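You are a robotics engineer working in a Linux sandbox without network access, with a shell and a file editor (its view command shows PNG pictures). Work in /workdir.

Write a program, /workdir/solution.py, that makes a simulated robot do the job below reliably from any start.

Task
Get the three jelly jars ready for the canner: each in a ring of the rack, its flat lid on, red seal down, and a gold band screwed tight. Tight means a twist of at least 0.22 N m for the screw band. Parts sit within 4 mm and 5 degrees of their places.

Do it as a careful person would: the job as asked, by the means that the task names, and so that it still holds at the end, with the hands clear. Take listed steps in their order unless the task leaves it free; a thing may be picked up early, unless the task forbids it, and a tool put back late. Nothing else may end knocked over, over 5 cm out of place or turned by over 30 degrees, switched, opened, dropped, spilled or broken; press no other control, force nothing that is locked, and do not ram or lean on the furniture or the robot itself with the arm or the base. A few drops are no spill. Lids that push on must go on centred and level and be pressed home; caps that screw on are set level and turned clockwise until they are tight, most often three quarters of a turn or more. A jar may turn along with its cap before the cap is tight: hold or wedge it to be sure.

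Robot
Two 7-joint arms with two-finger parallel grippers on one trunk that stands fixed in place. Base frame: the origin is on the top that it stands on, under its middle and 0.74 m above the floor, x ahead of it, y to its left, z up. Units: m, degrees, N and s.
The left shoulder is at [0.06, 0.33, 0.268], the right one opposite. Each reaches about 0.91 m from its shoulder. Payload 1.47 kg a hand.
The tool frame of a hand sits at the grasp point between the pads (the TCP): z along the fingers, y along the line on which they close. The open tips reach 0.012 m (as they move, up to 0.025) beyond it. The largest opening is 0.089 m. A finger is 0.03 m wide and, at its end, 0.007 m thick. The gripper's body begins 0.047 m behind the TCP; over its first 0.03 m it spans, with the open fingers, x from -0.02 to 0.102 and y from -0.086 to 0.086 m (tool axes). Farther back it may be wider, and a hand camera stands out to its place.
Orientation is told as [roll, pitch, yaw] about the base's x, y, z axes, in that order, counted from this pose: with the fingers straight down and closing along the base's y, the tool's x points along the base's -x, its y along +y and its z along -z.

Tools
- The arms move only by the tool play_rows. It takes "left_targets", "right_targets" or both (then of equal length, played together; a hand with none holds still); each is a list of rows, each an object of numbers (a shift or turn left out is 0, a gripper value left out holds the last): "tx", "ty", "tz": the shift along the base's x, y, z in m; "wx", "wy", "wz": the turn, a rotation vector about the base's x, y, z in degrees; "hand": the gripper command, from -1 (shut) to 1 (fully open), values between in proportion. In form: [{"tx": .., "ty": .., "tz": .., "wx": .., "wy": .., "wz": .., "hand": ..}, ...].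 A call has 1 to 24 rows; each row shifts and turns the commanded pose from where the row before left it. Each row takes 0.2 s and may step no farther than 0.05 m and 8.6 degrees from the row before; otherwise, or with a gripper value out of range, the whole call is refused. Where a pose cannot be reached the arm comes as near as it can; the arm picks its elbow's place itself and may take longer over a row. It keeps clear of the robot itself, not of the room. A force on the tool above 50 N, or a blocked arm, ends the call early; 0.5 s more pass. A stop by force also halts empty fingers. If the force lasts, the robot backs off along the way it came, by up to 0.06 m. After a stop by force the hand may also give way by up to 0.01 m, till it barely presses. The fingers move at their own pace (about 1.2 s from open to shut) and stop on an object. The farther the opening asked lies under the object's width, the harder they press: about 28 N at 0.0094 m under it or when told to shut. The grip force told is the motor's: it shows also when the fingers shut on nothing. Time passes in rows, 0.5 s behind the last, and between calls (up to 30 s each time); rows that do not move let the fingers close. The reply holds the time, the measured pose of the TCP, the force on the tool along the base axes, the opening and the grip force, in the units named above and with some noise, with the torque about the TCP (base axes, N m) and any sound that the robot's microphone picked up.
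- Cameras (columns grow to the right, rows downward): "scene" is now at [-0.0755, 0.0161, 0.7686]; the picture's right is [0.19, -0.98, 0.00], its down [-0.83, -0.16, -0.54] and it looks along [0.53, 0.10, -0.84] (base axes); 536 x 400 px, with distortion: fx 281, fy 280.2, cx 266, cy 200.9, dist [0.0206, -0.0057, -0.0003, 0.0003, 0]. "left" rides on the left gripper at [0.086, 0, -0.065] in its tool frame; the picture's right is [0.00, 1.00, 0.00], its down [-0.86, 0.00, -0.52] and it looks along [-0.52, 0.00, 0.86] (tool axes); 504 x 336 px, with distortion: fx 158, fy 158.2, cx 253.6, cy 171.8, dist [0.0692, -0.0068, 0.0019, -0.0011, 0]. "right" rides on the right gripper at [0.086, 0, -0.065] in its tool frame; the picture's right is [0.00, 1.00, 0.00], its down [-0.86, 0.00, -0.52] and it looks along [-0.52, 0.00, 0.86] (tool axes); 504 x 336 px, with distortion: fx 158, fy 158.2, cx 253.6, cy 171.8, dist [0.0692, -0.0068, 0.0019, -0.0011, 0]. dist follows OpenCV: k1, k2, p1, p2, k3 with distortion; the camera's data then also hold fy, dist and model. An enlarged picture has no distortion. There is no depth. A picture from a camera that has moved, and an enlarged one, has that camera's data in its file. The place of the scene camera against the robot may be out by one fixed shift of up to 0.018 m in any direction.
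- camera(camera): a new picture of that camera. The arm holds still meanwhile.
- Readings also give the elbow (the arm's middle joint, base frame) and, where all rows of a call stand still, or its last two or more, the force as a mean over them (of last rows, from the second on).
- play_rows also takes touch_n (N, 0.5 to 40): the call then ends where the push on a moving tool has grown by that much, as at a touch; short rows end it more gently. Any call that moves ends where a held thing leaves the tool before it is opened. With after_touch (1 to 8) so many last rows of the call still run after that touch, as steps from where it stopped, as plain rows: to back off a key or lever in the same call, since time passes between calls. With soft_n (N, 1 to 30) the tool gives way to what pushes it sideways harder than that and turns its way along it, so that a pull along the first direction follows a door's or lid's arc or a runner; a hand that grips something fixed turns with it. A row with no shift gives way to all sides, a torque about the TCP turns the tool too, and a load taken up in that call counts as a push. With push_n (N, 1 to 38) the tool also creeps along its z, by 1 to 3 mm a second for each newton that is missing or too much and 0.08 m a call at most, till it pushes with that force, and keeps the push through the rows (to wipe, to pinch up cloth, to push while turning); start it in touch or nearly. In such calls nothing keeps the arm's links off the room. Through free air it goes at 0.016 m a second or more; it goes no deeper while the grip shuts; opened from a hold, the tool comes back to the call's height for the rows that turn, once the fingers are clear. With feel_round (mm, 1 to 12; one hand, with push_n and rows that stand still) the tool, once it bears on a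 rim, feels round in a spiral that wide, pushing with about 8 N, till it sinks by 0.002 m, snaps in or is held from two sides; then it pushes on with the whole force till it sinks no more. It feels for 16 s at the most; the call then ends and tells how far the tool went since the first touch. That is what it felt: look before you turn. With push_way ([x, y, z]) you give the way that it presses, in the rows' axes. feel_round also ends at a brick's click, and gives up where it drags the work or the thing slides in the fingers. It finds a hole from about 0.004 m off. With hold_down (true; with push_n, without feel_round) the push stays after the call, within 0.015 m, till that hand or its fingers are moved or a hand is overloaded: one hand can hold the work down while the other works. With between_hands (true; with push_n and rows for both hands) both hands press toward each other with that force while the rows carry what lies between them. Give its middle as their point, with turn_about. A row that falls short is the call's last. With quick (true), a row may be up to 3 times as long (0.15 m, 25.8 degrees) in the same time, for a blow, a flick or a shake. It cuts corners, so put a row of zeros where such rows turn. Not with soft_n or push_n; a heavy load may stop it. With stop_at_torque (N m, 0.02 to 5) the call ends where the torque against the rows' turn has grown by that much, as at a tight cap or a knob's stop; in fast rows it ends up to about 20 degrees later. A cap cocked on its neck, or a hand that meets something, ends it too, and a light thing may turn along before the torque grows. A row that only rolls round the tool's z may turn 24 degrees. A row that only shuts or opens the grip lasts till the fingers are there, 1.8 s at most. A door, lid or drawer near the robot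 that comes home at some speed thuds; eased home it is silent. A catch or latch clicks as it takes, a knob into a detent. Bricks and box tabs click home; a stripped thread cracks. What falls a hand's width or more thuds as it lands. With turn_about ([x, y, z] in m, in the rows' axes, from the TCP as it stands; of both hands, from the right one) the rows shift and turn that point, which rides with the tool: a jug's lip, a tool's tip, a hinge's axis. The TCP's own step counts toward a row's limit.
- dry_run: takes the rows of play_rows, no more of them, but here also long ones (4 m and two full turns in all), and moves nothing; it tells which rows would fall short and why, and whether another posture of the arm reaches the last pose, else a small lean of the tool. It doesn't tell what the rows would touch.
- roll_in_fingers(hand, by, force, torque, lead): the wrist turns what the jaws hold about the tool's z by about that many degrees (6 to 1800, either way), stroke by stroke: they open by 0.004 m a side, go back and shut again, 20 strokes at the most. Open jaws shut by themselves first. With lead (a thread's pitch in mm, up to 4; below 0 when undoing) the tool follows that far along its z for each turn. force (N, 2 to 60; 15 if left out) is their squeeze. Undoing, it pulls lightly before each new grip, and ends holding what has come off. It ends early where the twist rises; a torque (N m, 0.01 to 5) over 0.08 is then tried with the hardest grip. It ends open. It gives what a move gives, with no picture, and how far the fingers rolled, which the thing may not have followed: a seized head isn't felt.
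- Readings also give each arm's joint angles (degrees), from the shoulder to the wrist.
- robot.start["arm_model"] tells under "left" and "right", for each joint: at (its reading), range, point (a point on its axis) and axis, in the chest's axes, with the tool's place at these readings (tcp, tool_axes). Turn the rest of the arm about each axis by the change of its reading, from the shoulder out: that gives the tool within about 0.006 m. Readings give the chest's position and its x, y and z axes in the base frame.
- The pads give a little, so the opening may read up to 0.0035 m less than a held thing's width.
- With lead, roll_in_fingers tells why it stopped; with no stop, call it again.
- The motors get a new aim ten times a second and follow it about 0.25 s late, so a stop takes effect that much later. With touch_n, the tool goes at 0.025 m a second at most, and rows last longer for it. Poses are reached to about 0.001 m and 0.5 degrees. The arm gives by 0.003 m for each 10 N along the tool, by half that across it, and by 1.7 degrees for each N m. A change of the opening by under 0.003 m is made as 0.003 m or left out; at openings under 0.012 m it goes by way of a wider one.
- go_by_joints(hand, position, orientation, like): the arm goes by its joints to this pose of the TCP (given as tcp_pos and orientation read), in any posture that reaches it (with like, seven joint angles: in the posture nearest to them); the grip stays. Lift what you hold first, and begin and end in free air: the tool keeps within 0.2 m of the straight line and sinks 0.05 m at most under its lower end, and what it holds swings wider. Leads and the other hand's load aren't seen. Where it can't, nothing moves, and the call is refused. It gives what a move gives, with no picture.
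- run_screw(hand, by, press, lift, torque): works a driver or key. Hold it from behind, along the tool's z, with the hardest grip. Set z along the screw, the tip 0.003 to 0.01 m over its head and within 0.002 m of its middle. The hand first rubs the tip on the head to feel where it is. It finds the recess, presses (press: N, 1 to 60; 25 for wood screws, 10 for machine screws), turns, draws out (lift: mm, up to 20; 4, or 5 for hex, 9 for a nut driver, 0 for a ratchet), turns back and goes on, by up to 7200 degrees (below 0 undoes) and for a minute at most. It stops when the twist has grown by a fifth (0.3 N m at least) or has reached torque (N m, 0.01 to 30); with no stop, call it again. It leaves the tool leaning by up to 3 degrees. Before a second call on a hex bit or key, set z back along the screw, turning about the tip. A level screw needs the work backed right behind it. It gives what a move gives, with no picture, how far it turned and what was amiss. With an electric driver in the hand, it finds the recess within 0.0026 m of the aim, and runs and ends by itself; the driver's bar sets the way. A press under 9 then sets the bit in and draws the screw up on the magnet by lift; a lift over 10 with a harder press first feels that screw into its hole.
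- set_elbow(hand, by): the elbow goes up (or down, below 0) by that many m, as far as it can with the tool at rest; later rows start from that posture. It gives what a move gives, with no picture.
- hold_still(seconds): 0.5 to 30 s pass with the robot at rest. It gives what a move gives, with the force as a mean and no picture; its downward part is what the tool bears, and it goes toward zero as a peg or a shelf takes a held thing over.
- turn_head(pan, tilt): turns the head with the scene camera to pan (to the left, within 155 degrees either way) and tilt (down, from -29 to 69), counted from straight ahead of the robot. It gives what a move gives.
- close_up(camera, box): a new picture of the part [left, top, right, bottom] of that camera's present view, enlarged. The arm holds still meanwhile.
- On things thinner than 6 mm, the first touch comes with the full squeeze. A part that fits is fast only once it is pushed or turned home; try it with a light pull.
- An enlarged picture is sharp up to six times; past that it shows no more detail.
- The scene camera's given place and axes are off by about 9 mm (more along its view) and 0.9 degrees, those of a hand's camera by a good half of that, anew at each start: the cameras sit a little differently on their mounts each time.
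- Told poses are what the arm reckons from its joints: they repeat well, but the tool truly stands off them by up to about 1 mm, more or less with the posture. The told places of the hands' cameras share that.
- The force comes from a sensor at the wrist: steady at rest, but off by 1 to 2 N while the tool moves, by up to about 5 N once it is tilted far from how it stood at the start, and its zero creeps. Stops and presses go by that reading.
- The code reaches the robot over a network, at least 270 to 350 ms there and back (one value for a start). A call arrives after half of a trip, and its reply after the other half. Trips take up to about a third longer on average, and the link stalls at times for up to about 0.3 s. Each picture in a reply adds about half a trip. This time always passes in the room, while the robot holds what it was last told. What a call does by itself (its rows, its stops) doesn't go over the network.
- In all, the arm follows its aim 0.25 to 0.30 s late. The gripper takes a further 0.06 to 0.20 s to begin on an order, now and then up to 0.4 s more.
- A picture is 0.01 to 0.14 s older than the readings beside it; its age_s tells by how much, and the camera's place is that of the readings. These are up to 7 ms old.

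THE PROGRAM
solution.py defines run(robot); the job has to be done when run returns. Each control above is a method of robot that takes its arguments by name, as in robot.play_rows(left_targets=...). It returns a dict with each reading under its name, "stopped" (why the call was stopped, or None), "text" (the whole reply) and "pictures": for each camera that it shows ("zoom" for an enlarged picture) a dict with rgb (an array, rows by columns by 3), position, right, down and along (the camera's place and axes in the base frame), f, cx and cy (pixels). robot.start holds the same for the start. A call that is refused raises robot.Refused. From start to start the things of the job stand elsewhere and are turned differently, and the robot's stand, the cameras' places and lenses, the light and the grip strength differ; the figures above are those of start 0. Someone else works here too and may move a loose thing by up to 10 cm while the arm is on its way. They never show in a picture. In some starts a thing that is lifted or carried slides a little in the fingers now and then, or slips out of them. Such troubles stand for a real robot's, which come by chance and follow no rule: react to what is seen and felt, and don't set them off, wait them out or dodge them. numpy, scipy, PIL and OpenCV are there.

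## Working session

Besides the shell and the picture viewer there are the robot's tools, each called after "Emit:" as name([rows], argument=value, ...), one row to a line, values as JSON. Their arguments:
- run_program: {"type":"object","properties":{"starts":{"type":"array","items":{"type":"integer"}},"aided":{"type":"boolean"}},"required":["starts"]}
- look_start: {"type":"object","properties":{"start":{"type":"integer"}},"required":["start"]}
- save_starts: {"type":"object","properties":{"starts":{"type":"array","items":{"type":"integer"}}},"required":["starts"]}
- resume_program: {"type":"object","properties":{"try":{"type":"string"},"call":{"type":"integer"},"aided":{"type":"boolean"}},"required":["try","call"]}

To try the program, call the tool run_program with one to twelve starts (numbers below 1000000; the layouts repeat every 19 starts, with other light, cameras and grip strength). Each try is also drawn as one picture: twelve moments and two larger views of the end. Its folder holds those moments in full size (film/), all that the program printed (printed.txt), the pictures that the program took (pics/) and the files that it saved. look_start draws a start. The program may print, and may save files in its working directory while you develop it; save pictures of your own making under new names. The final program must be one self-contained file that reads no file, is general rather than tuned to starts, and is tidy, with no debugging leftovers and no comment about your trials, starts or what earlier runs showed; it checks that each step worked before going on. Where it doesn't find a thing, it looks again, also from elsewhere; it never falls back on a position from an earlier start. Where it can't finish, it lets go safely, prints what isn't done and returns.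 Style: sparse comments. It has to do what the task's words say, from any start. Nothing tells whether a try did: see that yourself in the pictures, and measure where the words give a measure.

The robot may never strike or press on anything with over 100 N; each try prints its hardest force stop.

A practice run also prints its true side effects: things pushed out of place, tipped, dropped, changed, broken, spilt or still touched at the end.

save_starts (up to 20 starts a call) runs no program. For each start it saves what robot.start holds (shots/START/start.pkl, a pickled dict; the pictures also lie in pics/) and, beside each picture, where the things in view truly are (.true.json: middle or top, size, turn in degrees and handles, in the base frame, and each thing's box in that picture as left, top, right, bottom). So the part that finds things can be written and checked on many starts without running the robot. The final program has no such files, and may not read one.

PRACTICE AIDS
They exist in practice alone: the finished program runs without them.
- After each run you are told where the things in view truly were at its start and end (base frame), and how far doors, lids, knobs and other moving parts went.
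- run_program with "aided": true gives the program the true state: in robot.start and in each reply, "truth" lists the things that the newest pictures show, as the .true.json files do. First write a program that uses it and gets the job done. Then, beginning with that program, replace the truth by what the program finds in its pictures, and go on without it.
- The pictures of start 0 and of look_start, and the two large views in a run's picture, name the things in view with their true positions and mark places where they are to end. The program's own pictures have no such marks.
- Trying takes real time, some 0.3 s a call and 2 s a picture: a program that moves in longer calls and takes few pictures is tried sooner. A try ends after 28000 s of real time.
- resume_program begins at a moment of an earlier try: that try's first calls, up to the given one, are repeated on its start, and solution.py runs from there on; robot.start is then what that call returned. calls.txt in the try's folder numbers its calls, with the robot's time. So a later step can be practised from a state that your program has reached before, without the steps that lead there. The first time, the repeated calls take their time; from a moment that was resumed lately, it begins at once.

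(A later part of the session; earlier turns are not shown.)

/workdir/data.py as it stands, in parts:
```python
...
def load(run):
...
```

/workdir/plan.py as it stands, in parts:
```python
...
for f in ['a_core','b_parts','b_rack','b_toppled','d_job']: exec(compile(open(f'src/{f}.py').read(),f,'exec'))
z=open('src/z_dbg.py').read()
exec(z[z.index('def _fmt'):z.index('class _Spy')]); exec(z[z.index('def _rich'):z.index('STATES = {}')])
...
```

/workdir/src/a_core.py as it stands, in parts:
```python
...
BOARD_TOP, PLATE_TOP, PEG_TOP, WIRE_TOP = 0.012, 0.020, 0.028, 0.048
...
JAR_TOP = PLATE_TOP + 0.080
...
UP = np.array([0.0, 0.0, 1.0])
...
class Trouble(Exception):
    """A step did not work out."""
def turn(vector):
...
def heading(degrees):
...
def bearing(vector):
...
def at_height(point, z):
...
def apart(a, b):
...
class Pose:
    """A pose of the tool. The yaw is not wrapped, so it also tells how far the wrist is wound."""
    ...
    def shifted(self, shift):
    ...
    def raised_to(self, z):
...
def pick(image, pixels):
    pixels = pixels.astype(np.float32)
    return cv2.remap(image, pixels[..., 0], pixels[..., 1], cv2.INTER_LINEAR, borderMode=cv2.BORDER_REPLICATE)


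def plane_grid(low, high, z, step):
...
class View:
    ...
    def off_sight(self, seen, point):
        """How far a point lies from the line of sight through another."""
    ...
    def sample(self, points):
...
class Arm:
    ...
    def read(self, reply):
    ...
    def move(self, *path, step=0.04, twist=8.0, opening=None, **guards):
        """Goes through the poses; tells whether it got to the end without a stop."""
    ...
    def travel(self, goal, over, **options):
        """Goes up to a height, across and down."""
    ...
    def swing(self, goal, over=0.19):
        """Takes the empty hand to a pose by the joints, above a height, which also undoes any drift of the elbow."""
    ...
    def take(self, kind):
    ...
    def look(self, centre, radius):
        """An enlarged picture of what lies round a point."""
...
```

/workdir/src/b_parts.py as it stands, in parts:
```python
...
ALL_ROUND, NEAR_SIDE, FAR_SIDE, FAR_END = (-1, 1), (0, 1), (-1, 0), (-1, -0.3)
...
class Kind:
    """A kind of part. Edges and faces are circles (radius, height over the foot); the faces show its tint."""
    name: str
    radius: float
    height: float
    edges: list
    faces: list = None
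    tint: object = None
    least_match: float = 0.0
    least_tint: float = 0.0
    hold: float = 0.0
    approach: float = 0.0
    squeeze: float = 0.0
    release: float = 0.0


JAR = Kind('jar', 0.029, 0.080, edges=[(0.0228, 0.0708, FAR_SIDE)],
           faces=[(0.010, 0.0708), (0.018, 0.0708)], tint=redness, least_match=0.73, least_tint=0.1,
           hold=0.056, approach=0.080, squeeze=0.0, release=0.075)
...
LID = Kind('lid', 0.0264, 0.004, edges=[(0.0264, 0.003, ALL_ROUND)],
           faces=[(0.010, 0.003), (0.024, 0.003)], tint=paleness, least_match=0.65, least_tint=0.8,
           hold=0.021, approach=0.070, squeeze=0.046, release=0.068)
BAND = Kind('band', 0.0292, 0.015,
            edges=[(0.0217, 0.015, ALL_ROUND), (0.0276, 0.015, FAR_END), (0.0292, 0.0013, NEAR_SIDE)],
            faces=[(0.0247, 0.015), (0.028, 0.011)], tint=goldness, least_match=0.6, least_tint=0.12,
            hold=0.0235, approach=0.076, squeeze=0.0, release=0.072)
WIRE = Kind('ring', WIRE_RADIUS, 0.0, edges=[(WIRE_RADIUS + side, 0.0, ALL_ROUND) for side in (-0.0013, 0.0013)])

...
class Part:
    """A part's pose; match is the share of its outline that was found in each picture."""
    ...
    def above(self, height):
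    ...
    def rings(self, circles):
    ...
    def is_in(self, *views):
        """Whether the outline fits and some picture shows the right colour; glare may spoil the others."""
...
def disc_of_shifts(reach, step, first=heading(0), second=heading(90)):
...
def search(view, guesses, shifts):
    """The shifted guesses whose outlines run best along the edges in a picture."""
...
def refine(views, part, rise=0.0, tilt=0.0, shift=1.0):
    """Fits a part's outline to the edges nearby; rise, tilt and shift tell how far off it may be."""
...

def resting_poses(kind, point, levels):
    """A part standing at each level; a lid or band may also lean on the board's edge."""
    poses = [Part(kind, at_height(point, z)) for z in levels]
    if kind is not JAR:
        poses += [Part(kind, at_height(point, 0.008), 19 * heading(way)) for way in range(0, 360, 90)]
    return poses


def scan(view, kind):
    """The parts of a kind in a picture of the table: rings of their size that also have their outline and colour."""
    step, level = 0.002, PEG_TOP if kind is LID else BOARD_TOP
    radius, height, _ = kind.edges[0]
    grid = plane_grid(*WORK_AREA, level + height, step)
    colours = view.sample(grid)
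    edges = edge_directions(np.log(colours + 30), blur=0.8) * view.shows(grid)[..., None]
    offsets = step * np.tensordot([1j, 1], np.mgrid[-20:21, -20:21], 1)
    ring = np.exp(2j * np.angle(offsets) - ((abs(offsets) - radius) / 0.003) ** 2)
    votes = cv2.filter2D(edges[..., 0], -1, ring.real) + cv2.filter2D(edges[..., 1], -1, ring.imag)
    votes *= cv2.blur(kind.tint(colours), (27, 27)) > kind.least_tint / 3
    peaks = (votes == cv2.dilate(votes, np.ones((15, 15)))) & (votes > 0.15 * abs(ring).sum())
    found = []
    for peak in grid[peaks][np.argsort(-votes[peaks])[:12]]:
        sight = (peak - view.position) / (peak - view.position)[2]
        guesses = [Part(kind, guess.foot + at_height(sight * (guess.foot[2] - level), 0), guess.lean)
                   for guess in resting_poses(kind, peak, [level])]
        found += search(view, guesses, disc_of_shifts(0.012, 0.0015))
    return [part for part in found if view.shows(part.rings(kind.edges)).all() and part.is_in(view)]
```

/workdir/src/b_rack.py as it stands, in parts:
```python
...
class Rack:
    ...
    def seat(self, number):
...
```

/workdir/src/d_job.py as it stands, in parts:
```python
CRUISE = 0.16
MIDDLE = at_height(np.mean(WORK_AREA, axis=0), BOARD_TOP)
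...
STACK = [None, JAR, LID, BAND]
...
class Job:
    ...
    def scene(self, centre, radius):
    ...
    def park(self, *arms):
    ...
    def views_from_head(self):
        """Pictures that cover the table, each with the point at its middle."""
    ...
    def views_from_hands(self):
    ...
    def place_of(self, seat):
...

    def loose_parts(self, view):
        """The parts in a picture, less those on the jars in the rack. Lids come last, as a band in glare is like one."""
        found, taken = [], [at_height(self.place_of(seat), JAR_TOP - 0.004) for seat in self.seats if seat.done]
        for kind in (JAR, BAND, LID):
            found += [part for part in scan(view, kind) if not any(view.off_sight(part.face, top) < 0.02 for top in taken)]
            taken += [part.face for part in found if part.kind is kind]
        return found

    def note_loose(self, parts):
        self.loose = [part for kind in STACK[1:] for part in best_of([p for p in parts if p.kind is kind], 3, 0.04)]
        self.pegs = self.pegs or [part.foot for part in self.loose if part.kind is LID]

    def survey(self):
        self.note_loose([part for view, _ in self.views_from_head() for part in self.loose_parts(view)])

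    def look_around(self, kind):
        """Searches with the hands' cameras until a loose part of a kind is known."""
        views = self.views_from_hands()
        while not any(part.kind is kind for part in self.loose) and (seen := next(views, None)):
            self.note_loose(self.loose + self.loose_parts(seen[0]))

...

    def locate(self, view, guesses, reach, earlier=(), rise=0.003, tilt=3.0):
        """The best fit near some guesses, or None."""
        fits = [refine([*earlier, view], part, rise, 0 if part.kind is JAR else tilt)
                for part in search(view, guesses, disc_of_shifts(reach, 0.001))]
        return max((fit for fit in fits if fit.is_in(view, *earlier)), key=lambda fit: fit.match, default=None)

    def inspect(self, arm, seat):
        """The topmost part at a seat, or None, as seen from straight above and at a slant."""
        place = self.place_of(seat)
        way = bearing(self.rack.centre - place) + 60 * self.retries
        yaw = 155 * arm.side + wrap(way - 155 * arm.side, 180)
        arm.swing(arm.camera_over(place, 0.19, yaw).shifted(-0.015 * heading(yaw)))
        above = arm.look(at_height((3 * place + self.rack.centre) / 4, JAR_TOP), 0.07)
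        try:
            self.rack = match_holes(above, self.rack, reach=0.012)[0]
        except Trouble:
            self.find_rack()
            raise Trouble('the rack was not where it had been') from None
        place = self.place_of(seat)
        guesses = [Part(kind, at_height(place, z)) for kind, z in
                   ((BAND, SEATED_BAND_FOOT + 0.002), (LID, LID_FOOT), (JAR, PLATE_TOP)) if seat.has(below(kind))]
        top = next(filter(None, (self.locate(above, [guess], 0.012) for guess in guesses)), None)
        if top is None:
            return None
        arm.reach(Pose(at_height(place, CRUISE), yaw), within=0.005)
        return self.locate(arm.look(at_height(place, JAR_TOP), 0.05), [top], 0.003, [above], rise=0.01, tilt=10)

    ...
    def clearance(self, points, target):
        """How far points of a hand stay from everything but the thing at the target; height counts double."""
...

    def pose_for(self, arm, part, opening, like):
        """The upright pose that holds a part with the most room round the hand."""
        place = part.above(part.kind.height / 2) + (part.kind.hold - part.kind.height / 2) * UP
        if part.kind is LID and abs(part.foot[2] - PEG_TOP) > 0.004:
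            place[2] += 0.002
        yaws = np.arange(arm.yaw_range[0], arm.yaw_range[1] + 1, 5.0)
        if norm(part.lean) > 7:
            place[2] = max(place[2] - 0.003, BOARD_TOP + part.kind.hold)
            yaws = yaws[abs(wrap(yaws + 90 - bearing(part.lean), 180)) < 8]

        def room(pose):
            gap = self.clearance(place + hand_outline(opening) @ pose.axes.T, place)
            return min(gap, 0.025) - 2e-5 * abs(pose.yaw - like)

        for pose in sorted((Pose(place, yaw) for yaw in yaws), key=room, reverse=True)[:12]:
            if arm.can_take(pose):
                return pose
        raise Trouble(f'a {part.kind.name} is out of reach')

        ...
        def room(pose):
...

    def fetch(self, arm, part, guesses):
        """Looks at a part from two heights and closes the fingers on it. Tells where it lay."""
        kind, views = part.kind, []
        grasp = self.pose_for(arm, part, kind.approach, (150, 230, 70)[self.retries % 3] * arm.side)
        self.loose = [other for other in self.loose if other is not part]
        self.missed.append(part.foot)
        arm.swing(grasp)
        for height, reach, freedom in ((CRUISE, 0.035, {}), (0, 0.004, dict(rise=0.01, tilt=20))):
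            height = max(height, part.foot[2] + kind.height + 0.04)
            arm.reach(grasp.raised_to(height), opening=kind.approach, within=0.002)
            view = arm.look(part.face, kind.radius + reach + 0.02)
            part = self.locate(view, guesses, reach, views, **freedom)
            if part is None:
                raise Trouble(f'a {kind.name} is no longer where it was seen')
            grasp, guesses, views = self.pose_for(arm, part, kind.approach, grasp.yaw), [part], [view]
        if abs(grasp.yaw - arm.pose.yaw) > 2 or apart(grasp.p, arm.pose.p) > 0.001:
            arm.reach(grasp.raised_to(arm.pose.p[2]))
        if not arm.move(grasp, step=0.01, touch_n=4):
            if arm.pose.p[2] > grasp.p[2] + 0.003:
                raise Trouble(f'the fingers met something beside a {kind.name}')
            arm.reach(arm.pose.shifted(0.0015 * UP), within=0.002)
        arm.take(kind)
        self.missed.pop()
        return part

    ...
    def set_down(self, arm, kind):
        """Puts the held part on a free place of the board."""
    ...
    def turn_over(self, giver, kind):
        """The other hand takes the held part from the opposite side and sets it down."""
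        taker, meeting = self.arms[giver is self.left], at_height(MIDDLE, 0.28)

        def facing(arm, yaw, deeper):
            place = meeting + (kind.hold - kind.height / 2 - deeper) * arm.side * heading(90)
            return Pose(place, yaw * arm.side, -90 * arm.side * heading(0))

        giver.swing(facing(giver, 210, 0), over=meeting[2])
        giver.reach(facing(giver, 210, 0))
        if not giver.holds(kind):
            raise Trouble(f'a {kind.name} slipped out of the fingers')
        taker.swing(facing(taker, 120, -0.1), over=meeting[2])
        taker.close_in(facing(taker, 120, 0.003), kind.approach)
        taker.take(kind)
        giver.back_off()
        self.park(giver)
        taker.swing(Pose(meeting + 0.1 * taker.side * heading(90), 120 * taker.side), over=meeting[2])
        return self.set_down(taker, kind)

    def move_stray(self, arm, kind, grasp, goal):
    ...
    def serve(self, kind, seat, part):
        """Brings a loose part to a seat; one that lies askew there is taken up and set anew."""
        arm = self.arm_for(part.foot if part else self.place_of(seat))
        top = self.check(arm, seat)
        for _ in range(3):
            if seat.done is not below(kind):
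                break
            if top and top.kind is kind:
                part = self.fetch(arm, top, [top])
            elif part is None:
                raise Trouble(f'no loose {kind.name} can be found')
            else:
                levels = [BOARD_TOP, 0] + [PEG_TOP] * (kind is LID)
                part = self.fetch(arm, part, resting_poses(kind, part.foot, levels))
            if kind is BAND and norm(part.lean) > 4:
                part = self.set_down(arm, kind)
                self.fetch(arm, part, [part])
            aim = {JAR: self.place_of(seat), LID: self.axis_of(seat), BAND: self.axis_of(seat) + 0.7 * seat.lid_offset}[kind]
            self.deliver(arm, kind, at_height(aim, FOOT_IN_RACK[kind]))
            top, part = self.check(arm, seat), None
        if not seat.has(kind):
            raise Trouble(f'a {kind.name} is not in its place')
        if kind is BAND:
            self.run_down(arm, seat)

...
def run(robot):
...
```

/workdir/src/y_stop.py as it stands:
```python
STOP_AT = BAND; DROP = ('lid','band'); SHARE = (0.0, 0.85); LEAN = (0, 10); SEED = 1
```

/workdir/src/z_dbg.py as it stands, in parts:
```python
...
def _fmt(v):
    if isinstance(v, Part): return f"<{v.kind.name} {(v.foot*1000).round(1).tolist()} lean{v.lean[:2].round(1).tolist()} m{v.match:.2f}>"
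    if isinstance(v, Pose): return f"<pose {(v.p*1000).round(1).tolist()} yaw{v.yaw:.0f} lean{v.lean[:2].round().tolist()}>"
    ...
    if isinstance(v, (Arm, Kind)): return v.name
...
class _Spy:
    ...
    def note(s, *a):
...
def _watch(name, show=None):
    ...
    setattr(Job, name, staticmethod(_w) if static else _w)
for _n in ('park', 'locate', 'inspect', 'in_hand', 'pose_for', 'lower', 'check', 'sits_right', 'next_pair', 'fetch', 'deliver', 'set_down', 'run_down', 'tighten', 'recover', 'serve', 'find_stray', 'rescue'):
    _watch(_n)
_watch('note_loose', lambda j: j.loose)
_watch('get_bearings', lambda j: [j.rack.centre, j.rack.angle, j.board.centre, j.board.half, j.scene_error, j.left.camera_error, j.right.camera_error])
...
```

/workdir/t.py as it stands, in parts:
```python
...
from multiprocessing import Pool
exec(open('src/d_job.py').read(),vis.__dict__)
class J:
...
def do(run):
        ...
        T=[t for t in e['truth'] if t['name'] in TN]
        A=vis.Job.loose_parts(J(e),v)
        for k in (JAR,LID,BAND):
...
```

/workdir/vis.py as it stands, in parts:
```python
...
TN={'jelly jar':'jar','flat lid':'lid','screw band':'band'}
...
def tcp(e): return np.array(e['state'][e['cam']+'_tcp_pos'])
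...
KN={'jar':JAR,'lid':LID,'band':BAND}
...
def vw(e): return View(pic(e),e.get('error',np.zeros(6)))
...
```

```bash
cd /workdir && python3 - <<'P'
p='src/b_parts.py'; s=open(p).read()
s=s.replace('''    release: float = 0.0

''','''    release: float = 0.0
    upside_down: object = None

''')
s=s.replace('''WIRE = Kind(''','''LID.upside_down = replace(LID, edges=[(0.0261, 0.002, ALL_ROUND), (0.0203, 0.004, FAR_SIDE)],
                          faces=[(0.0238, 0.002)], tint=redness, least_match=0.6, least_tint=0.2)
BAND.upside_down = replace(BAND, edges=[(0.0292, 0.015, ALL_ROUND), (0.0217, 0.001, FAR_SIDE)],
                           faces=[(0.028, 0.014), (0.0247, 0.002)])
WIRE = Kind(''')
a=s.index("def resting_poses"); b=s.index("def scan(")
s=s[:a]+'''ON_THE_EDGE = [19 * heading(way) for way in range(0, 360, 90)]
ANY_LEAN = [tilt * heading(way) for tilt, step in ((13, 60), (25, 30), (36, 30)) for way in range(0, 360, step)]


def resting_poses(kind, point, levels, leans):
    """A part standing at each level; a lid or band may also lean on something."""
    poses = [Part(kind, at_height(point, z)) for z in levels]
    if kind is not JAR:
        poses += [Part(kind, at_height(point, 0.004 + kind.radius * np.radians(norm(lean))), lean) for lean in leans]
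    return poses


'''+s[b:]
s=s.replace("def scan(view, kind):","def scan(view, kind, leans):").replace("resting_poses(kind, peak, [level])","resting_poses(kind, peak, [level], leans)")
open(p,'w').write(s)
P
cat > t3.py <<'P'
import vis,sys
from vis import *
from multiprocessing import Pool
exec(open('src/d_job.py').read(),vis.__dict__)
locate=lambda *a,**k: vis.Job.locate(None,*a,**k)
def do(run):
    out=[]
    D=[e for e in load(run) if e['cam']!='scene' and (e['tag'].startswith('fetch') or e['tag'].startswith('_stats'))]
    for i,e in enumerate(D):
        if abs(tcp(e)[2]-0.16)>0.003: continue
        T=[t for t in e['truth'] if t['name'] in TN]
        if not T: continue
        t=min(T,key=lambda t:apart(t['centre'],tcp(e))); k=KN[TN[t['name']]]
        if k is JAR or apart(t['centre'],tcp(e))>0.03 or t['centre'][2]>0.06: continue
        e2=D[i+1] if i+1<len(D) and D[i+1]['n']<=e['n']+3 and tcp(D[i+1])[2]<0.15 else None
        v=vw(e); res=[]
        for side in (k,k.upside_down):
            g=resting_poses(side,tcp(e),[BOARD_TOP,0]+[PEG_TOP]*(k is LID),ANY_LEAN)
            p=locate(v,g,0.035,rise=0.006,tilt=8); q=None
            if p and e2: q=locate(vw(e2),[p],0.004,[v],rise=0.01,tilt=20)
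            res.append((p,q))
        flipped=t['tilt']>90; p,q=res[flipped]; w=res[1-flipped]
        tilt=min(t['tilt'],180-t['tilt'])
        def err(p): return None if p is None else (round(p.match,2),round(apart(p.above(k.height/2),t['centre'])*1000,1),round((p.above(k.height/2)[2]-t['centre'][2])*1000,1),round(norm(p.lean)-tilt,1))
        out.append((run[5:],e['n'],k.name,t['tilt'],err(p),err(q) if e2 else '-',w[0] and round(w[0].match,2),w[1] and round(w[1].match,2)))
    return out
with Pool(2) as P: R=sum(P.map(do,[r for a in sys.argv[1:] for r in sorted(glob.glob(a))],1),[])
pickle.dump(R,open('/tmp/R.pkl','wb'))
good=0
for r in R:
    r=eval(repr(r).replace('np.float64','').replace('np.float32',''))
    last=r[5] if r[5]!='-' else r[4]
    if last and last[0]>0.7 and r[4][0]>0.7 and last[1]<1.5 and abs(last[2])<1.5 and abs(last[3])<2.5 and not r[6] and r[3]<5: good+=1
    else: print(*r)
print(good,len(R))
P
time python3 t3.py 'runs/029_*' 'runs/03[01]_*'
```

```text
029_start19 204 band 0 (0.91, 0.5, -0.9, 0.3) (0.91, 0.6, -0.4, 0.1) 0.75 None
029_start19 262 band 0 (0.96, 0.9, -0.7, 0.1) (0.89, 1.0, -0.1, 0.2) 0.76 None
029_start19 319 band 0 (0.89, 1.0, 0.1, 0.2) (0.87, 0.8, -0.4, 0.2) 0.65 None
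029_start20 190 band 0 (0.91, 0.8, -0.5, 0.3) (0.91, 0.9, -0.4, 0.1) 0.72 None
029_start20 248 band 0 (0.93, 1.0, -0.5, 0.4) (0.93, 0.8, -0.3, 0.1) 0.76 None
029_start20 306 band 0 (0.89, 0.6, 0.1, 0.6) (0.87, 0.7, 0.0, 0.3) 0.73 None
029_start21 188 lid 180 (0.95, 0.7, 0.8, 0.4) - None None
029_start21 201 lid 180 (0.93, 0.3, 1.1, 0.3) - None None
029_start21 214 lid 180 (0.89, 0.6, 0.2, 1.2) - None None
029_start21 227 lid 180 (0.91, 1.0, -0.5, 1.7) - None None
029_start21 243 lid 180 (0.9, 1.2, -1.0, 3.7) - None None
029_start21 259 lid 180 (0.85, 1.4, 1.7, 1.7) - None None
029_start21 272 band 0 (0.95, 0.6, -0.6, 0.4) (0.88, 0.5, 0.1, 0.3) 0.76 None
029_start21 331 band 0 (0.93, 0.8, -0.4, 0.1) (0.92, 1.0, -0.2, 0.1) 0.83 None
029_start22 194 band 23 (0.95, 0.7, 1.8, 2.1) (0.85, 0.5, 0.8, 0.0) 0.68 None
029_start22 207 band 0 (0.93, 0.8, -0.4, 0.2) (0.88, 0.6, -0.3, 0.3) 0.76 None
029_start22 265 band 0 (0.94, 1.3, -0.7, 0.1) (0.89, 1.2, -0.4, 0.1) 0.8 None
029_start22 323 band 15 (0.89, 1.2, -0.4, 0.7) (0.86, 1.1, -0.8, 0.2) 0.67 None
029_start22 336 band 0 (0.91, 1.0, -0.9, 0.4) (0.9, 1.0, -0.7, 0.2) 0.77 None
029_start23 193 band 0 (0.91, 0.3, -0.9, 0.4) (0.89, 0.4, -1.0, 0.5) 0.77 None
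029_start23 251 band 0 (0.91, 0.5, -0.5, 0.5) (0.89, 0.4, -0.8, 0.4) 0.73 None
029_start23 309 band 12 (0.91, 0.7, 0.2, 1.0) (0.79, 0.7, -0.7, 0.6) 0.68 None
029_start23 323 band 0 (0.9, 0.1, -0.3, 0.8) (0.86, 0.2, -0.9, 0.4) 0.75 0.65
029_start24 189 band 22 (0.95, 0.6, 0.7, 3.1) (0.83, 1.0, 0.7, 0.8) 0.71 None
029_start24 202 band 0 (0.92, 1.1, -0.5, 0.3) (0.91, 1.1, -0.2, 0.1) 0.76 None
029_start24 260 band 0 (0.84, 1.1, -2.1, 1.9) (0.84, 0.9, -0.5, 0.3) 0.76 None
029_start24 316 band 0 (0.9, 0.6, 0.3, 0.5) (0.88, 0.8, 0.2, 0.2) 0.69 None
029_start25 193 band 0 (0.92, 1.3, -0.3, 1.8) (0.84, 1.5, 0.8, 1.1) 0.73 None
029_start25 253 band 0 (0.93, 1.5, -0.4, 0.7) (0.89, 1.6, -0.8, 0.4) 0.75 None
029_start25 311 band 0 (0.9, 0.6, 0.1, 1.8) (0.89, 0.6, -0.0, 0.5) 0.69 None
029_start26 211 band 0 (0.91, 1.4, -1.2, 0.7) (0.86, 1.4, -0.8, 0.3) 0.75 None
029_start26 271 band 0 (0.91, 1.1, -0.5, 0.8) (0.88, 1.1, -0.7, 0.5) 0.7 0.66
029_start26 330 band 0 (0.91, 1.6, -0.3, 0.2) (0.85, 1.4, -0.9, 0.6) 0.78 None
029_start27 191 band 0 (0.92, 1.0, -0.2, 0.4) (0.91, 1.0, -0.3, 0.2) 0.68 None
029_start27 250 band 0 (0.92, 0.8, -0.5, 0.5) (0.89, 0.9, -0.7, 0.2) 0.7 None
029_start27 309 band 0 (0.89, 1.1, -1.2, 0.7) (0.87, 0.8, -0.5, 0.7) 0.71 None
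029_start28 207 band 21 (0.94, 0.5, 0.2, 4.4) (0.85, 0.3, -0.3, 1.1) 0.72 0.57
029_start28 220 band 0 (0.91, 0.4, -0.1, 0.1) (0.87, 0.2, 0.1, 0.2) 0.77 None
029_start28 279 band 0 (0.94, 0.6, -0.6, 0.2) (0.88, 0.6, -0.8, 0.4) 0.76 None
029_start28 336 band 0 (0.91, 0.8, -0.7, 0.2) (0.83, 1.1, 0.5, 0.4) 0.73 None
030_start29 119 lid 26 (0.95, 2.8, -0.4, 15.1) (0.55, 4.5, 0.4, 19.2) None None
030_start29 127 lid 26 (0.96, 2.9, -0.6, 13.9) None None None
030_start29 156 band 0 (0.93, 1.6, -0.5, 0.2) (0.89, 1.6, -1.1, 0.6) 0.71 0.58
030_start29 171 band 0 (0.91, 1.3, -1.1, 0.5) (0.89, 1.1, -0.6, 0.3) 0.67 None
030_start29 185 band 0 (0.95, 1.3, -1.0, 0.4) (0.83, 1.2, -0.0, 0.6) 0.79 None
030_start29 193 band 0 (0.87, 0.9, 0.5, 1.7) (0.82, 1.1, 0.1, 0.6) 0.71 0.58
030_start29 207 band 173 (0.91, 1.7, -1.3, -1.2) - 0.72 None
030_start31 118 lid 180 (0.93, 0.9, 1.0, 1.2) (0.89, 0.6, -0.0, 1.6) None None
030_start31 146 lid 163 (0.83, 2.0, -3.1, -2.1) - None None
030_start31 152 band 0 (0.89, 1.3, -0.5, 0.3) (0.91, 1.2, -0.4, 0.1) 0.76 None
030_start31 166 band 0 (0.92, 1.4, -0.3, 0.5) - 0.8 None
030_start31 172 band 0 (0.87, 1.1, -1.1, 0.9) (0.85, 1.0, -0.4, 0.4) 0.71 0.62
030_start31 186 band 0 (0.95, 0.7, -0.3, 0.6) (0.92, 0.7, -0.3, 0.3) 0.67 None
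030_start31 194 band 0 (0.91, 1.2, -0.8, 0.6) (0.88, 1.1, -0.8, 0.6) 0.74 None
030_start32 118 lid 8 (0.88, 0.4, 0.2, -0.6) - None None
030_start32 138 lid 112 (0.68, 14.6, -23.5, -40.4) - 0.81 None
030_start32 158 lid 171 (0.78, 3.7, -0.7, 15.8) - None None
030_start32 164 band 0 (0.88, 0.7, -0.8, 1.4) (0.86, 0.6, -0.6, 0.1) 0.77 None
030_start32 178 band 10 (0.85, 0.9, -1.8, -2.0) - 0.78 None
030_start32 184 band 0 (0.86, 0.7, -0.9, 2.2) (0.81, 0.7, -0.3, 1.0) 0.77 0.68
030_start32 198 band 0 (0.86, 0.1, -0.3, 0.6) - 0.73 None
030_start32 204 band 0 (0.86, 3.2, -5.7, 3.8) (0.8, 1.1, -0.7, 0.1) 0.79 None
030_start33 164 band 0 (0.89, 0.6, -0.9, 0.2) (0.86, 0.7, -0.4, 0.4) 0.73 None
030_start33 178 band 0 (0.96, 0.9, -0.8, 0.4) (0.9, 1.0, -0.7, 0.3) 0.75 None
030_start33 186 band 0 (0.89, 0.8, -0.2, 0.4) (0.82, 0.7, -0.7, 0.4) 0.73 None
030_start33 200 band 0 (0.91, 0.4, -0.5, 0.4) (0.86, 0.6, -0.6, 0.5) 0.76 None
030_start33 208 band 0 (0.94, 0.9, -0.4, 0.1) (0.88, 0.9, -0.9, 0.6) 0.73 None
030_start33 222 band 0 (0.96, 1.0, -0.2, 0.1) - 0.75 None
030_start34 136 lid 38 (0.9, 0.2, -0.9, -1.3) (0.9, 0.3, -0.6, -0.4) None None
030_start34 158 lid 147 (0.88, 0.5, -1.0, -0.1) (0.86, 0.4, -0.3, 0.8) 0.73 None
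030_start34 166 lid 37 (0.68, 26.1, -11.4, -9.8) None 0.72 None
030_start34 175 band 0 (0.92, 0.5, -0.5, 0.4) (0.91, 0.5, -0.3, 0.3) 0.77 None
030_start34 189 band 0 (0.94, 0.7, -0.4, 0.5) (0.94, 0.7, -0.2, 0.2) 0.69 0.57
030_start34 197 band 0 (0.92, 0.5, 0.2, 0.5) (0.89, 0.5, -0.3, 0.3) 0.71 None
031_start30 59 lid 180 (0.96, 1.0, 0.3, 0.2) (0.92, 1.0, 0.1, 0.1) None None
031_start30 65 lid 180 (0.91, 0.4, -0.6, 0.9) (0.91, 0.4, -0.4, 0.4) None None
031_start30 72 band 0 (0.91, 0.5, -0.9, 0.5) (0.87, 0.6, -0.3, 0.5) 0.78 None
031_start30 100 band 180 (0.96, 1.3, 0.0, 0.4) (0.95, 1.1, -0.4, 0.3) 0.78 0.7
031_start30 106 band 180 (0.97, 0.5, -0.1, 0.3) (0.93, 0.6, -0.8, 0.4) 0.82 0.7
031_start30 113 band 0 (0.88, 0.7, -0.5, 0.6) (0.88, 0.8, -0.6, 0.2) 0.72 0.62
031_start30 142 band 180 (0.96, 1.2, -0.1, 0.5) (0.89, 1.0, -1.1, 0.8) 0.78 0.66
031_start30 148 band 180 (0.95, 1.2, -0.2, 0.4) (0.9, 0.9, -0.4, 0.2) 0.82 0.68
47 129
real	2m24.151s
user	4m5.912s
sys	0m30.601s
```

```bash
cd /workdir && python3 - <<'P'
p='src/b_parts.py'; s=open(p).read()
s=s.replace('''    upside_down: object = None

''','''    upside_down: object = None

    @property
    def ways_up(self):
        return [self, self.upside_down] if self.upside_down else [self]

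''')
s=s.replace('''ON_THE_EDGE =''','''def good_fits(view, guesses, reach, earlier=(), rise=0.003, tilt=3.0):
    """The fits near some guesses that the pictures bear out, the best first."""
    fits = [refine([*earlier, view], part, rise, 0 if part.kind is JAR else tilt)
            for part in search(view, guesses, disc_of_shifts(reach, 0.001))]
    return sorted((fit for fit in fits if fit.is_in(view, *earlier)), key=lambda fit: -fit.match)


def locate(*where, **freedom):
    return next(iter(good_fits(*where, **freedom)), None)


ON_THE_EDGE =''')
open(p,'w').write(s)

p='src/d_job.py'; s=open(p).read()
a=s.index("    def locate(self"); b=s.index("    def inspect(self")
s=s[:a]+s[b:]
s=s.replace("self.locate(","locate(")
a=s.index("    def loose_parts(self"); b=s.index("    def note_loose(self")
s=s[:a]+'''    def loose_parts(self, view, leans):
        """The parts in a picture, less those on the jars in the rack. Lids come last, as a band in glare is like one."""
        found, taken = [], [at_height(self.place_of(seat), JAR_TOP - 0.004) for seat in self.seats if seat.done]
        for kind in (JAR, BAND, LID):
            parts = [replace(part, kind=kind) for way_up in kind.ways_up for part in scan(view, way_up, leans)
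                     if not any(view.off_sight(part.face, top) < 0.02 for top in taken)]
            found, taken = found + parts, taken + [part.face for part in parts]
        return found

'''+s[b:]
s=s.replace("for part in self.loose_parts(view)])","for part in self.loose_parts(view, ON_THE_EDGE)])")
s=s.replace('''        """Searches with the hands' cameras until a loose part of a kind is known."""
        views = self.views_from_hands()''','''        """Looks harder, also with the hands' cameras, until a loose part of a kind is known."""
        views = chain(self.views_from_head(), self.views_from_hands())''')
s=s.replace("self.loose_parts(seen[0]))","self.loose_parts(seen[0], ANY_LEAN))")
a=s.index("    def pose_for(self"); b=s.index("        def room(pose):\n            gap = self.clearance(place")
s=s[:a]+'''    def pose_for(self, arm, part, opening, like):
        """The pose that holds a part with the most room round the hand. A leaning part is taken where its rim is level."""
        kind, askew = part.kind, norm(part.lean) > 7
        hold = kind.hold + 0.002 * (kind is LID and abs(part.foot[2] - PEG_TOP) > 0.004)
        lean = part.lean * (askew and kind is not BAND)
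        place = part.above(kind.height / 2) + (hold - kind.height / 2) * turn(lean)[:, 2]
        yaws = np.arange(arm.yaw_range[0], arm.yaw_range[1] + 1, 5.0)
        if askew:
            yaws = yaws[norm(part.lean) * abs(np.cos(np.radians(yaws - bearing(part.lean)))) < 3]
            if kind is BAND:
                place[2] = max(place[2] - 0.003, BOARD_TOP + hold)

'''+s[b:]
s=s.replace("sorted((Pose(place, yaw) for yaw in yaws), key=room, reverse=True)[:12]","sorted((Pose(place, yaw, lean) for yaw in yaws), key=room, reverse=True)[:12]")
s=s.replace("raise Trouble(f'a {part.kind.name} is out of reach')","raise Trouble(f'a {kind.name} is out of reach')")
a=s.index("    def fetch(self"); b=s.index("        if not arm.move(grasp, step=0.01, touch_n=4):\n            if arm.pose.p[2] > grasp")
s=s[:a]+'''    def fetch(self, arm, part, guesses):
        """Looks at a part from two heights and closes the fingers on it. Tells how it lay."""
        def hover(height, **options):
            over = CRUISE if abs(grasp.yaw - arm.pose.yaw) > 15 else 0
            arm.travel(grasp.raised_to(height), over, **options)

        kind, views = part.kind, []
        grasp = self.pose_for(arm, part, kind.approach, (150, 230, 70)[self.retries % 3] * arm.side)
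        self.loose = [other for other in self.loose if other is not part]
        self.missed.append(part.foot)
        arm.swing(grasp)
        for height, reach, rise, tilt in ((CRUISE, 0.035, 0.003 if kind is JAR else 0.006, 8), (0, 0.004, 0.01, 20)):
            height = max(height, part.foot[2] + kind.height + 0.04)
            hover(height, opening=kind.approach, within=0.002)
            view = arm.look(part.face, kind.radius + reach + 0.02)
            guesses = good_fits(view, guesses, reach, views, rise, tilt)
            if not guesses:
                raise Trouble(f'a {kind.name} is no longer where it was seen')
            part, views = guesses[0], [view]
            grasp = self.pose_for(arm, part, kind.approach, grasp.yaw)
        if abs(grasp.yaw - arm.pose.yaw) + norm(grasp.lean - arm.pose.lean) > 2 or apart(grasp.p, arm.pose.p) > 0.001:
            hover(height)
'''+s[b:]
s=s.replace('''        arm.take(kind)
        self.missed.pop()''','''        arm.take(part.kind)
        self.missed.pop()''')
s=s.replace('''                part = self.fetch(arm, part, resting_poses(kind, part.foot, levels))
''','''                guesses = [pose for way_up in kind.ways_up for pose in resting_poses(way_up, part.foot, levels, ANY_LEAN)]
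                part = self.fetch(arm, part, guesses)
            if part.kind is not kind:
                self.turn_over(arm, kind)
                raise Trouble(f'a {kind.name} had to be turned over')
''')
s=s.replace("        return self.set_down(taker, kind)\n","        self.set_down(taker, kind)\n")
open(p,'w').write(s)
p='src/z_dbg.py'; s=open(p).read()
s=s.replace("'park', 'locate', ","'park', 'turn_over', ")
s=s.replace("_watch('note_loose'","""_good_fits = good_fits
def good_fits(*a, **k):
    r = _good_fits(*a, **k); other = [p for p in r if p.kind is not r[0].kind]
    SPY.note('fits', _fmt(r[:1] + other[:1])); return r
_watch('note_loose'""")
s=s.replace('''return f"<{v.kind.name} ''','''return f"<{v.kind.name}{'' if v.kind in STACK else '^'} ''')
open(p,'w').write(s)
P
grep -n "def travel" -A4 src/a_core.py; grep -n "def fetch" -A36 src/d_job.py | tail -14
sed -i 's/A=vis.Job.loose_parts(J(e),v)/A=vis.Job.loose_parts(J(e),v,eval(sys.argv[2]))/; s/if t\[.centre.\]\[2\]<0.056 and t\[.tilt.\]<30 and/if t["centre"][2]<0.056 and (t["tilt"]<40 or t["tilt"]>140) and/' t.py
time python3 t.py 'runs/03[01]_*' ON_THE_EDGE
```

```text
231:    def travel(self, goal, over, **options):
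232-        """Goes up to a height, across and down."""
233-        path = [self.pose.raised_to(over), goal.raised_to(over), goal]
234-        self.reach(*path[int(self.pose.p[2] >= over):2 + int(goal.p[2] < over)], **options)
235-
325-            if arm.pose.p[2] > grasp.p[2] + 0.003:
326-                raise Trouble(f'the fingers met something beside a {kind.name}')
327-            arm.reach(arm.pose.shifted(0.0015 * UP), within=0.002)
328-        arm.take(part.kind)
329-        self.missed.pop()
330-        return part
331-
332-    def carry(self, arm, kind, goal, over):
333-        """Takes the held part up to a height and over a goal, and tells where it is then."""
334-        pose = self.pose_for(arm, Part(kind, goal), kind.release, arm.pose.yaw)
335-        arm.travel(Pose(at_height(pose.p, over + kind.hold), pose.yaw), over + kind.hold, step=0.02)
336-        if not arm.holds(kind):
337-            raise Trouble(f'a {kind.name} slipped out of the fingers')
338-        return self.in_hand(arm, kind)
('new', 'band', True, 'false') 6
('new', 'band', True, 'hit') 51
('new', 'jar', True, 'false') 5
('new', 'jar', True, 'hit') 30
('new', 'lid', True, 'false') 3
('new', 'lid', True, 'hit') 49
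('new', 'lid', True, 'miss') 12
('lid', True, 'miss') 030_start29 210 [0.468, 0.123, 0.014] 0 0
('lid', True, 'miss') 030_start29 211 [0.468, 0.123, 0.014] 0 0
('lid', True, 'miss') 030_start31 25 [0.485, 0.175, 0.03] 0 0
('band', True, 'false') 030_start31 25 [0.489 0.177 0.012] 0 0.67
('lid', True, 'miss') 030_start31 206 [0.49, 0.009, 0.021] 163 0
('lid', True, 'miss') 030_start31 206 [0.445, 0.217, 0.018] 180 0
('lid', True, 'miss') 030_start31 206 [0.424, 0.207, 0.014] 0 0
('lid', True, 'miss') 030_start31 207 [0.445, 0.217, 0.018] 180 0
('lid', True, 'miss') 030_start31 207 [0.424, 0.207, 0.014] 0 0
('lid', True, 'miss') 030_start32 216 [0.507, 0.061, 0.018] 171 0
('lid', True, 'miss') 030_start32 216 [0.438, 0.132, 0.017] 8 0
('lid', True, 'miss') 030_start32 217 [0.507, 0.061, 0.018] 171 0
('lid', True, 'miss') 030_start32 217 [0.438, 0.132, 0.017] 8 0
('jar', True, 'false') 030_start34 224 [ 0.435 -0.02   0.012] 0 0.91
('jar', True, 'false') 030_start34 224 [0.353 0.025 0.012] 0 0.85
('jar', True, 'false') 030_start34 224 [0.439 0.074 0.012] 0 0.83
('lid', True, 'false') 030_start34 224 [0.532 0.218 0.028] 0 0.77
('lid', True, 'false') 030_start34 224 [0.504 0.214 0.013] 0 0.74
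('band', True, 'false') 030_start34 224 [0.328 0.13  0.012] 0 0.96
('band', True, 'false') 030_start34 224 [0.404 0.198 0.012] 0 0.95
('jar', True, 'false') 030_start34 225 [0.439 0.074 0.012] 0 0.84
('lid', True, 'false') 030_start34 225 [0.532 0.218 0.028] 0 0.77
('band', True, 'false') 030_start34 225 [0.328 0.13  0.012] 0 0.96
('band', True, 'false') 030_start34 225 [0.404 0.198 0.012] 0 0.95
('band', True, 'false') 030_start34 225 [0.368 0.414 0.012] 0 0.86
('jar', True, 'false') 030_start34 226 [ 0.435 -0.02   0.012] 0 0.92
real	0m10.450s
user	0m19.357s
sys	0m0.291s
```

```bash
cd /workdir && python3 - <<'P'
p='src/d_job.py'; s=open(p).read()
s=s.replace("found, taken = found + parts, taken + [part.face for part in parts]","found, taken = found + parts, taken + [part.face for part in parts if part.match > 0.77]")
open(p,'w').write(s)
P
cat >> t.py <<'P'
for k in ('jar','lid','band'):
    print(k,np.percentile([r[8] for r in R if r[1]==k and r[3]=='hit'],[0,2,10,50]).round(2))
print([(r[1],round(r[8],2)) for r in R if r[3]=='hit' and r[7]>90])
P
time python3 t.py 'runs/02[279]_*' ON_THE_EDGE;  python3 t.py 'runs/031_*' ON_THE_EDGE
```

```text
('new', 'band', False, 'false') 1
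('new', 'band', False, 'hit') 25
('new', 'band', True, 'false') 4
('new', 'band', True, 'hit') 254
('new', 'jar', False, 'false') 1
('new', 'jar', True, 'hit') 92
('new', 'lid', False, 'hit') 18
('new', 'lid', False, 'miss') 2
('new', 'lid', True, 'hit') 227
('new', 'lid', True, 'miss') 4
('lid', False, 'miss') 027_start12 218 [0.384, 0.127, 0.019] 169 0
('jar', False, 'false') 027_start12 221 [0.408 0.155 0.012] 0 0.76
('lid', False, 'miss') 027_start3 209 [0.511, 0.044, 0.018] 171 0
('band', False, 'false') 027_start3 218 [0.388 0.233 0.014] 0 0.63
('band', True, 'false') 027_start8 201 [0.43  0.148 0.012] 0 0.62
('band', True, 'false') 027_start8 202 [0.43  0.149 0.012] 0 0.64
('band', True, 'false') 027_start8 165 [0.43  0.148 0.012] 0 0.62
('band', True, 'false') 027_start8 166 [0.43  0.149 0.012] 0 0.63
('lid', True, 'miss') 029_start21 321 [0.438, 0.226, 0.014] 180 0
('lid', True, 'miss') 029_start21 322 [0.438, 0.226, 0.014] 180 0
('lid', True, 'miss') 029_start21 175 [0.438, 0.226, 0.014] 180 0
('lid', True, 'miss') 029_start21 176 [0.438, 0.226, 0.014] 180 0
jar [0.85 0.87 0.92 0.95]
lid [0.74 0.85 0.98 0.99]
band [0.68 0.72 0.82 0.92]
[('lid', np.float64(0.9)), ('lid', np.float64(0.9)), ('lid', np.float64(0.9)), ('lid', np.float64(0.9)), ('lid', np.float64(0.75)), ('lid', np.float64(0.91)), ('lid', np.float64(0.87)), ('lid', np.float64(0.94)), ('lid', np.float64(0.93)), ('lid', np.float64(0.74)), ('lid', np.float64(0.76)), ('lid', np.float64(0.75)), ('lid', np.float64(0.92)), ('lid', np.float64(0.94)), ('lid', np.float64(0.94))]
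('new', 'band', True, 'hit') 9
('new', 'jar', True, 'hit') 8
('new', 'lid', True, 'hit') 10
jar [0.91 0.91 0.91 0.94]
lid [0.94 0.94 0.95 0.99]
band [0.9  0.9  0.91 0.93]
[('lid', np.float64(0.94)), ('band', np.float64(0.91)), ('band', np.float64(0.93)), ('lid', np.float64(0.95)), ('band', np.float64(0.91)), ('band', np.float64(0.94))]
real	0m56.359s
user	1m47.663s
sys	0m1.458s
```

```bash
cd /workdir && cat > t5.py <<'P'
from vis import *
for run,n,c in (('029_start21',175,(0.438,0.226)),('029_start21',176,(0.438,0.226)),('027_start12',218,(0.384,0.127)),('027_start3',209,(0.511,0.044)),('030_start31',207,(0.445,0.217)),('030_start31',206,(0.49,0.009)),('030_start32',216,(0.507,0.061))):
    e=[e for e in load('runs/'+run) if e['n']==n][0]; v=vw(e); k=LID.upside_down
    P=search(v,resting_poses(k,np.array(c),[0.012],ANY_LEAN),disc_of_shifts(0.008,0.001)); p=P[0]
    g=plane_grid(np.array(c)-0.027,np.array(c)+0.027,0.014,0.002)
    print(run,n,round(p.match,2),'tint',k.tint(v.sample(p.rings(k.faces)[None])).mean().round(2),'box',k.tint(v.sample(g)).mean().round(3),v.sample(p.rings(k.faces)[None]).mean((0,1)).round(),[round(q.match,2) for q in scan(v,k,ON_THE_EDGE) if apart(q.foot,c)<0.03])
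P
python3 t5.py
```

```text
029_start21 175 0.92 tint 0.24 box 0.061 [129.  91.  86.] []
029_start21 176 0.92 tint 0.29 box 0.059 [114.  70.  64.] []
027_start12 218 0.62 tint 0.48 box 0.466 [86. 40. 41.] [np.float64(0.69), np.float64(0.68), np.float64(0.67), np.float64(0.66)]
027_start3 209 0.93 tint 0.29 box 0.056 [140.  87.  77.] []
030_start31 207 0.92 tint 0.35 box 0.056 [92. 46. 33.] []
030_start31 206 0.56 tint 0.29 box 0.194 [112.  75.  65.] []
030_start32 216 0.7 tint 0.18 box 0.164 [110.  85.  80.] [np.float64(0.74), np.float64(0.69), np.float64(0.66)]
```

```bash
cd /workdir && python3 - <<'P'
p='src/b_parts.py'; s=open(p).read()
s=s.replace("tint=redness, least_match=0.6, least_tint=0.2)","tint=redness, least_tint=0.11)")
s=s.replace("faces=[(0.028, 0.014), (0.0247, 0.002)])","faces=[(0.028, 0.014), (0.0247, 0.002)], least_match=0.7)")
open(p,'w').write(s)
P
cat > src/z_drop2.py <<'P'
_carry = Job.carry
_drops = {}
def _dropper(self, arm, kind, goal, over):
    import random
    if 'rng' not in _drops: _drops['rng'] = random.Random(int(abs(self.scene_error[0]) * 1e7) + SEED)
    rng = _drops['rng']; key = (kind.name, self.seat.number)
    if kind.name in DROP and key not in _drops and apart(goal, self.rack.centre) < 0.07:
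        _drops[key] = 1
        before = [t['centre'] for t in SPY.truth if kind.name in t['name'] and apart(t['centre'], arm.pose.p) > 0.02]
        arm.reach(arm.pose.raised_to(over + kind.hold), step=0.02, within=0.003)
        share = rng.uniform(*SHARE); way = at_height(goal - arm.pose.p, 0)
        lean = rng.uniform(*LEAN) * heading(rng.uniform(0, 360))
        arm.reach(Pose(arm.pose.p + share * way - 0.02 * way / norm(way), arm.pose.yaw, lean), step=0.02, within=0.003)
        arm.move(arm.pose.shifted(0.04 * way / norm(way)), step=0.012, opening=0.075)
        arm.read(self.robot.hold_still(seconds=2)); arm.carrying = None
        self.park(); self.scene(MIDDLE, 0.36)
        t = [t for t in SPY.truth if kind.name in t['name'] and all(norm(np.subtract(t['centre'], u)) > 0.004 for u in before)]
        t = [(u['centre'], u['tilt']) for u in t if u['tilt'] or abs(u['centre'][2] - 0.1) > 0.008 and abs(u['centre'][2] - 0.03) > 0.001]
        print('drop', kind.name, *t, SPY.n)
        self.seat.failures -= 1
        raise Trouble('x')
    return _carry(self, arm, kind, goal, over)
Job.carry = _dropper
_step3 = Job.step
def _giveup(self, seats):
    if self.retries > 5 or len(seats) < 3: print('GIVE UP'); raise KeyboardInterrupt
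    return _step3(self, seats)
Job.step = _giveup
_print = print
def print(*a, **k):
    if a and a[0] == 'Setback: x.': return
    _print(*a, **k)
P
echo "STOP_AT = LID; DROP = ('lid',); SHARE = (0.05, 0.8); LEAN = (0, 12); SEED = 1" > src/y_stop.py
./build.sh a_core.py b_parts.py b_rack.py b_toppled.py d_job.py y_stop.py z_dbg.py z_stop.py z_drop2.py
```

```text
(no output)
```

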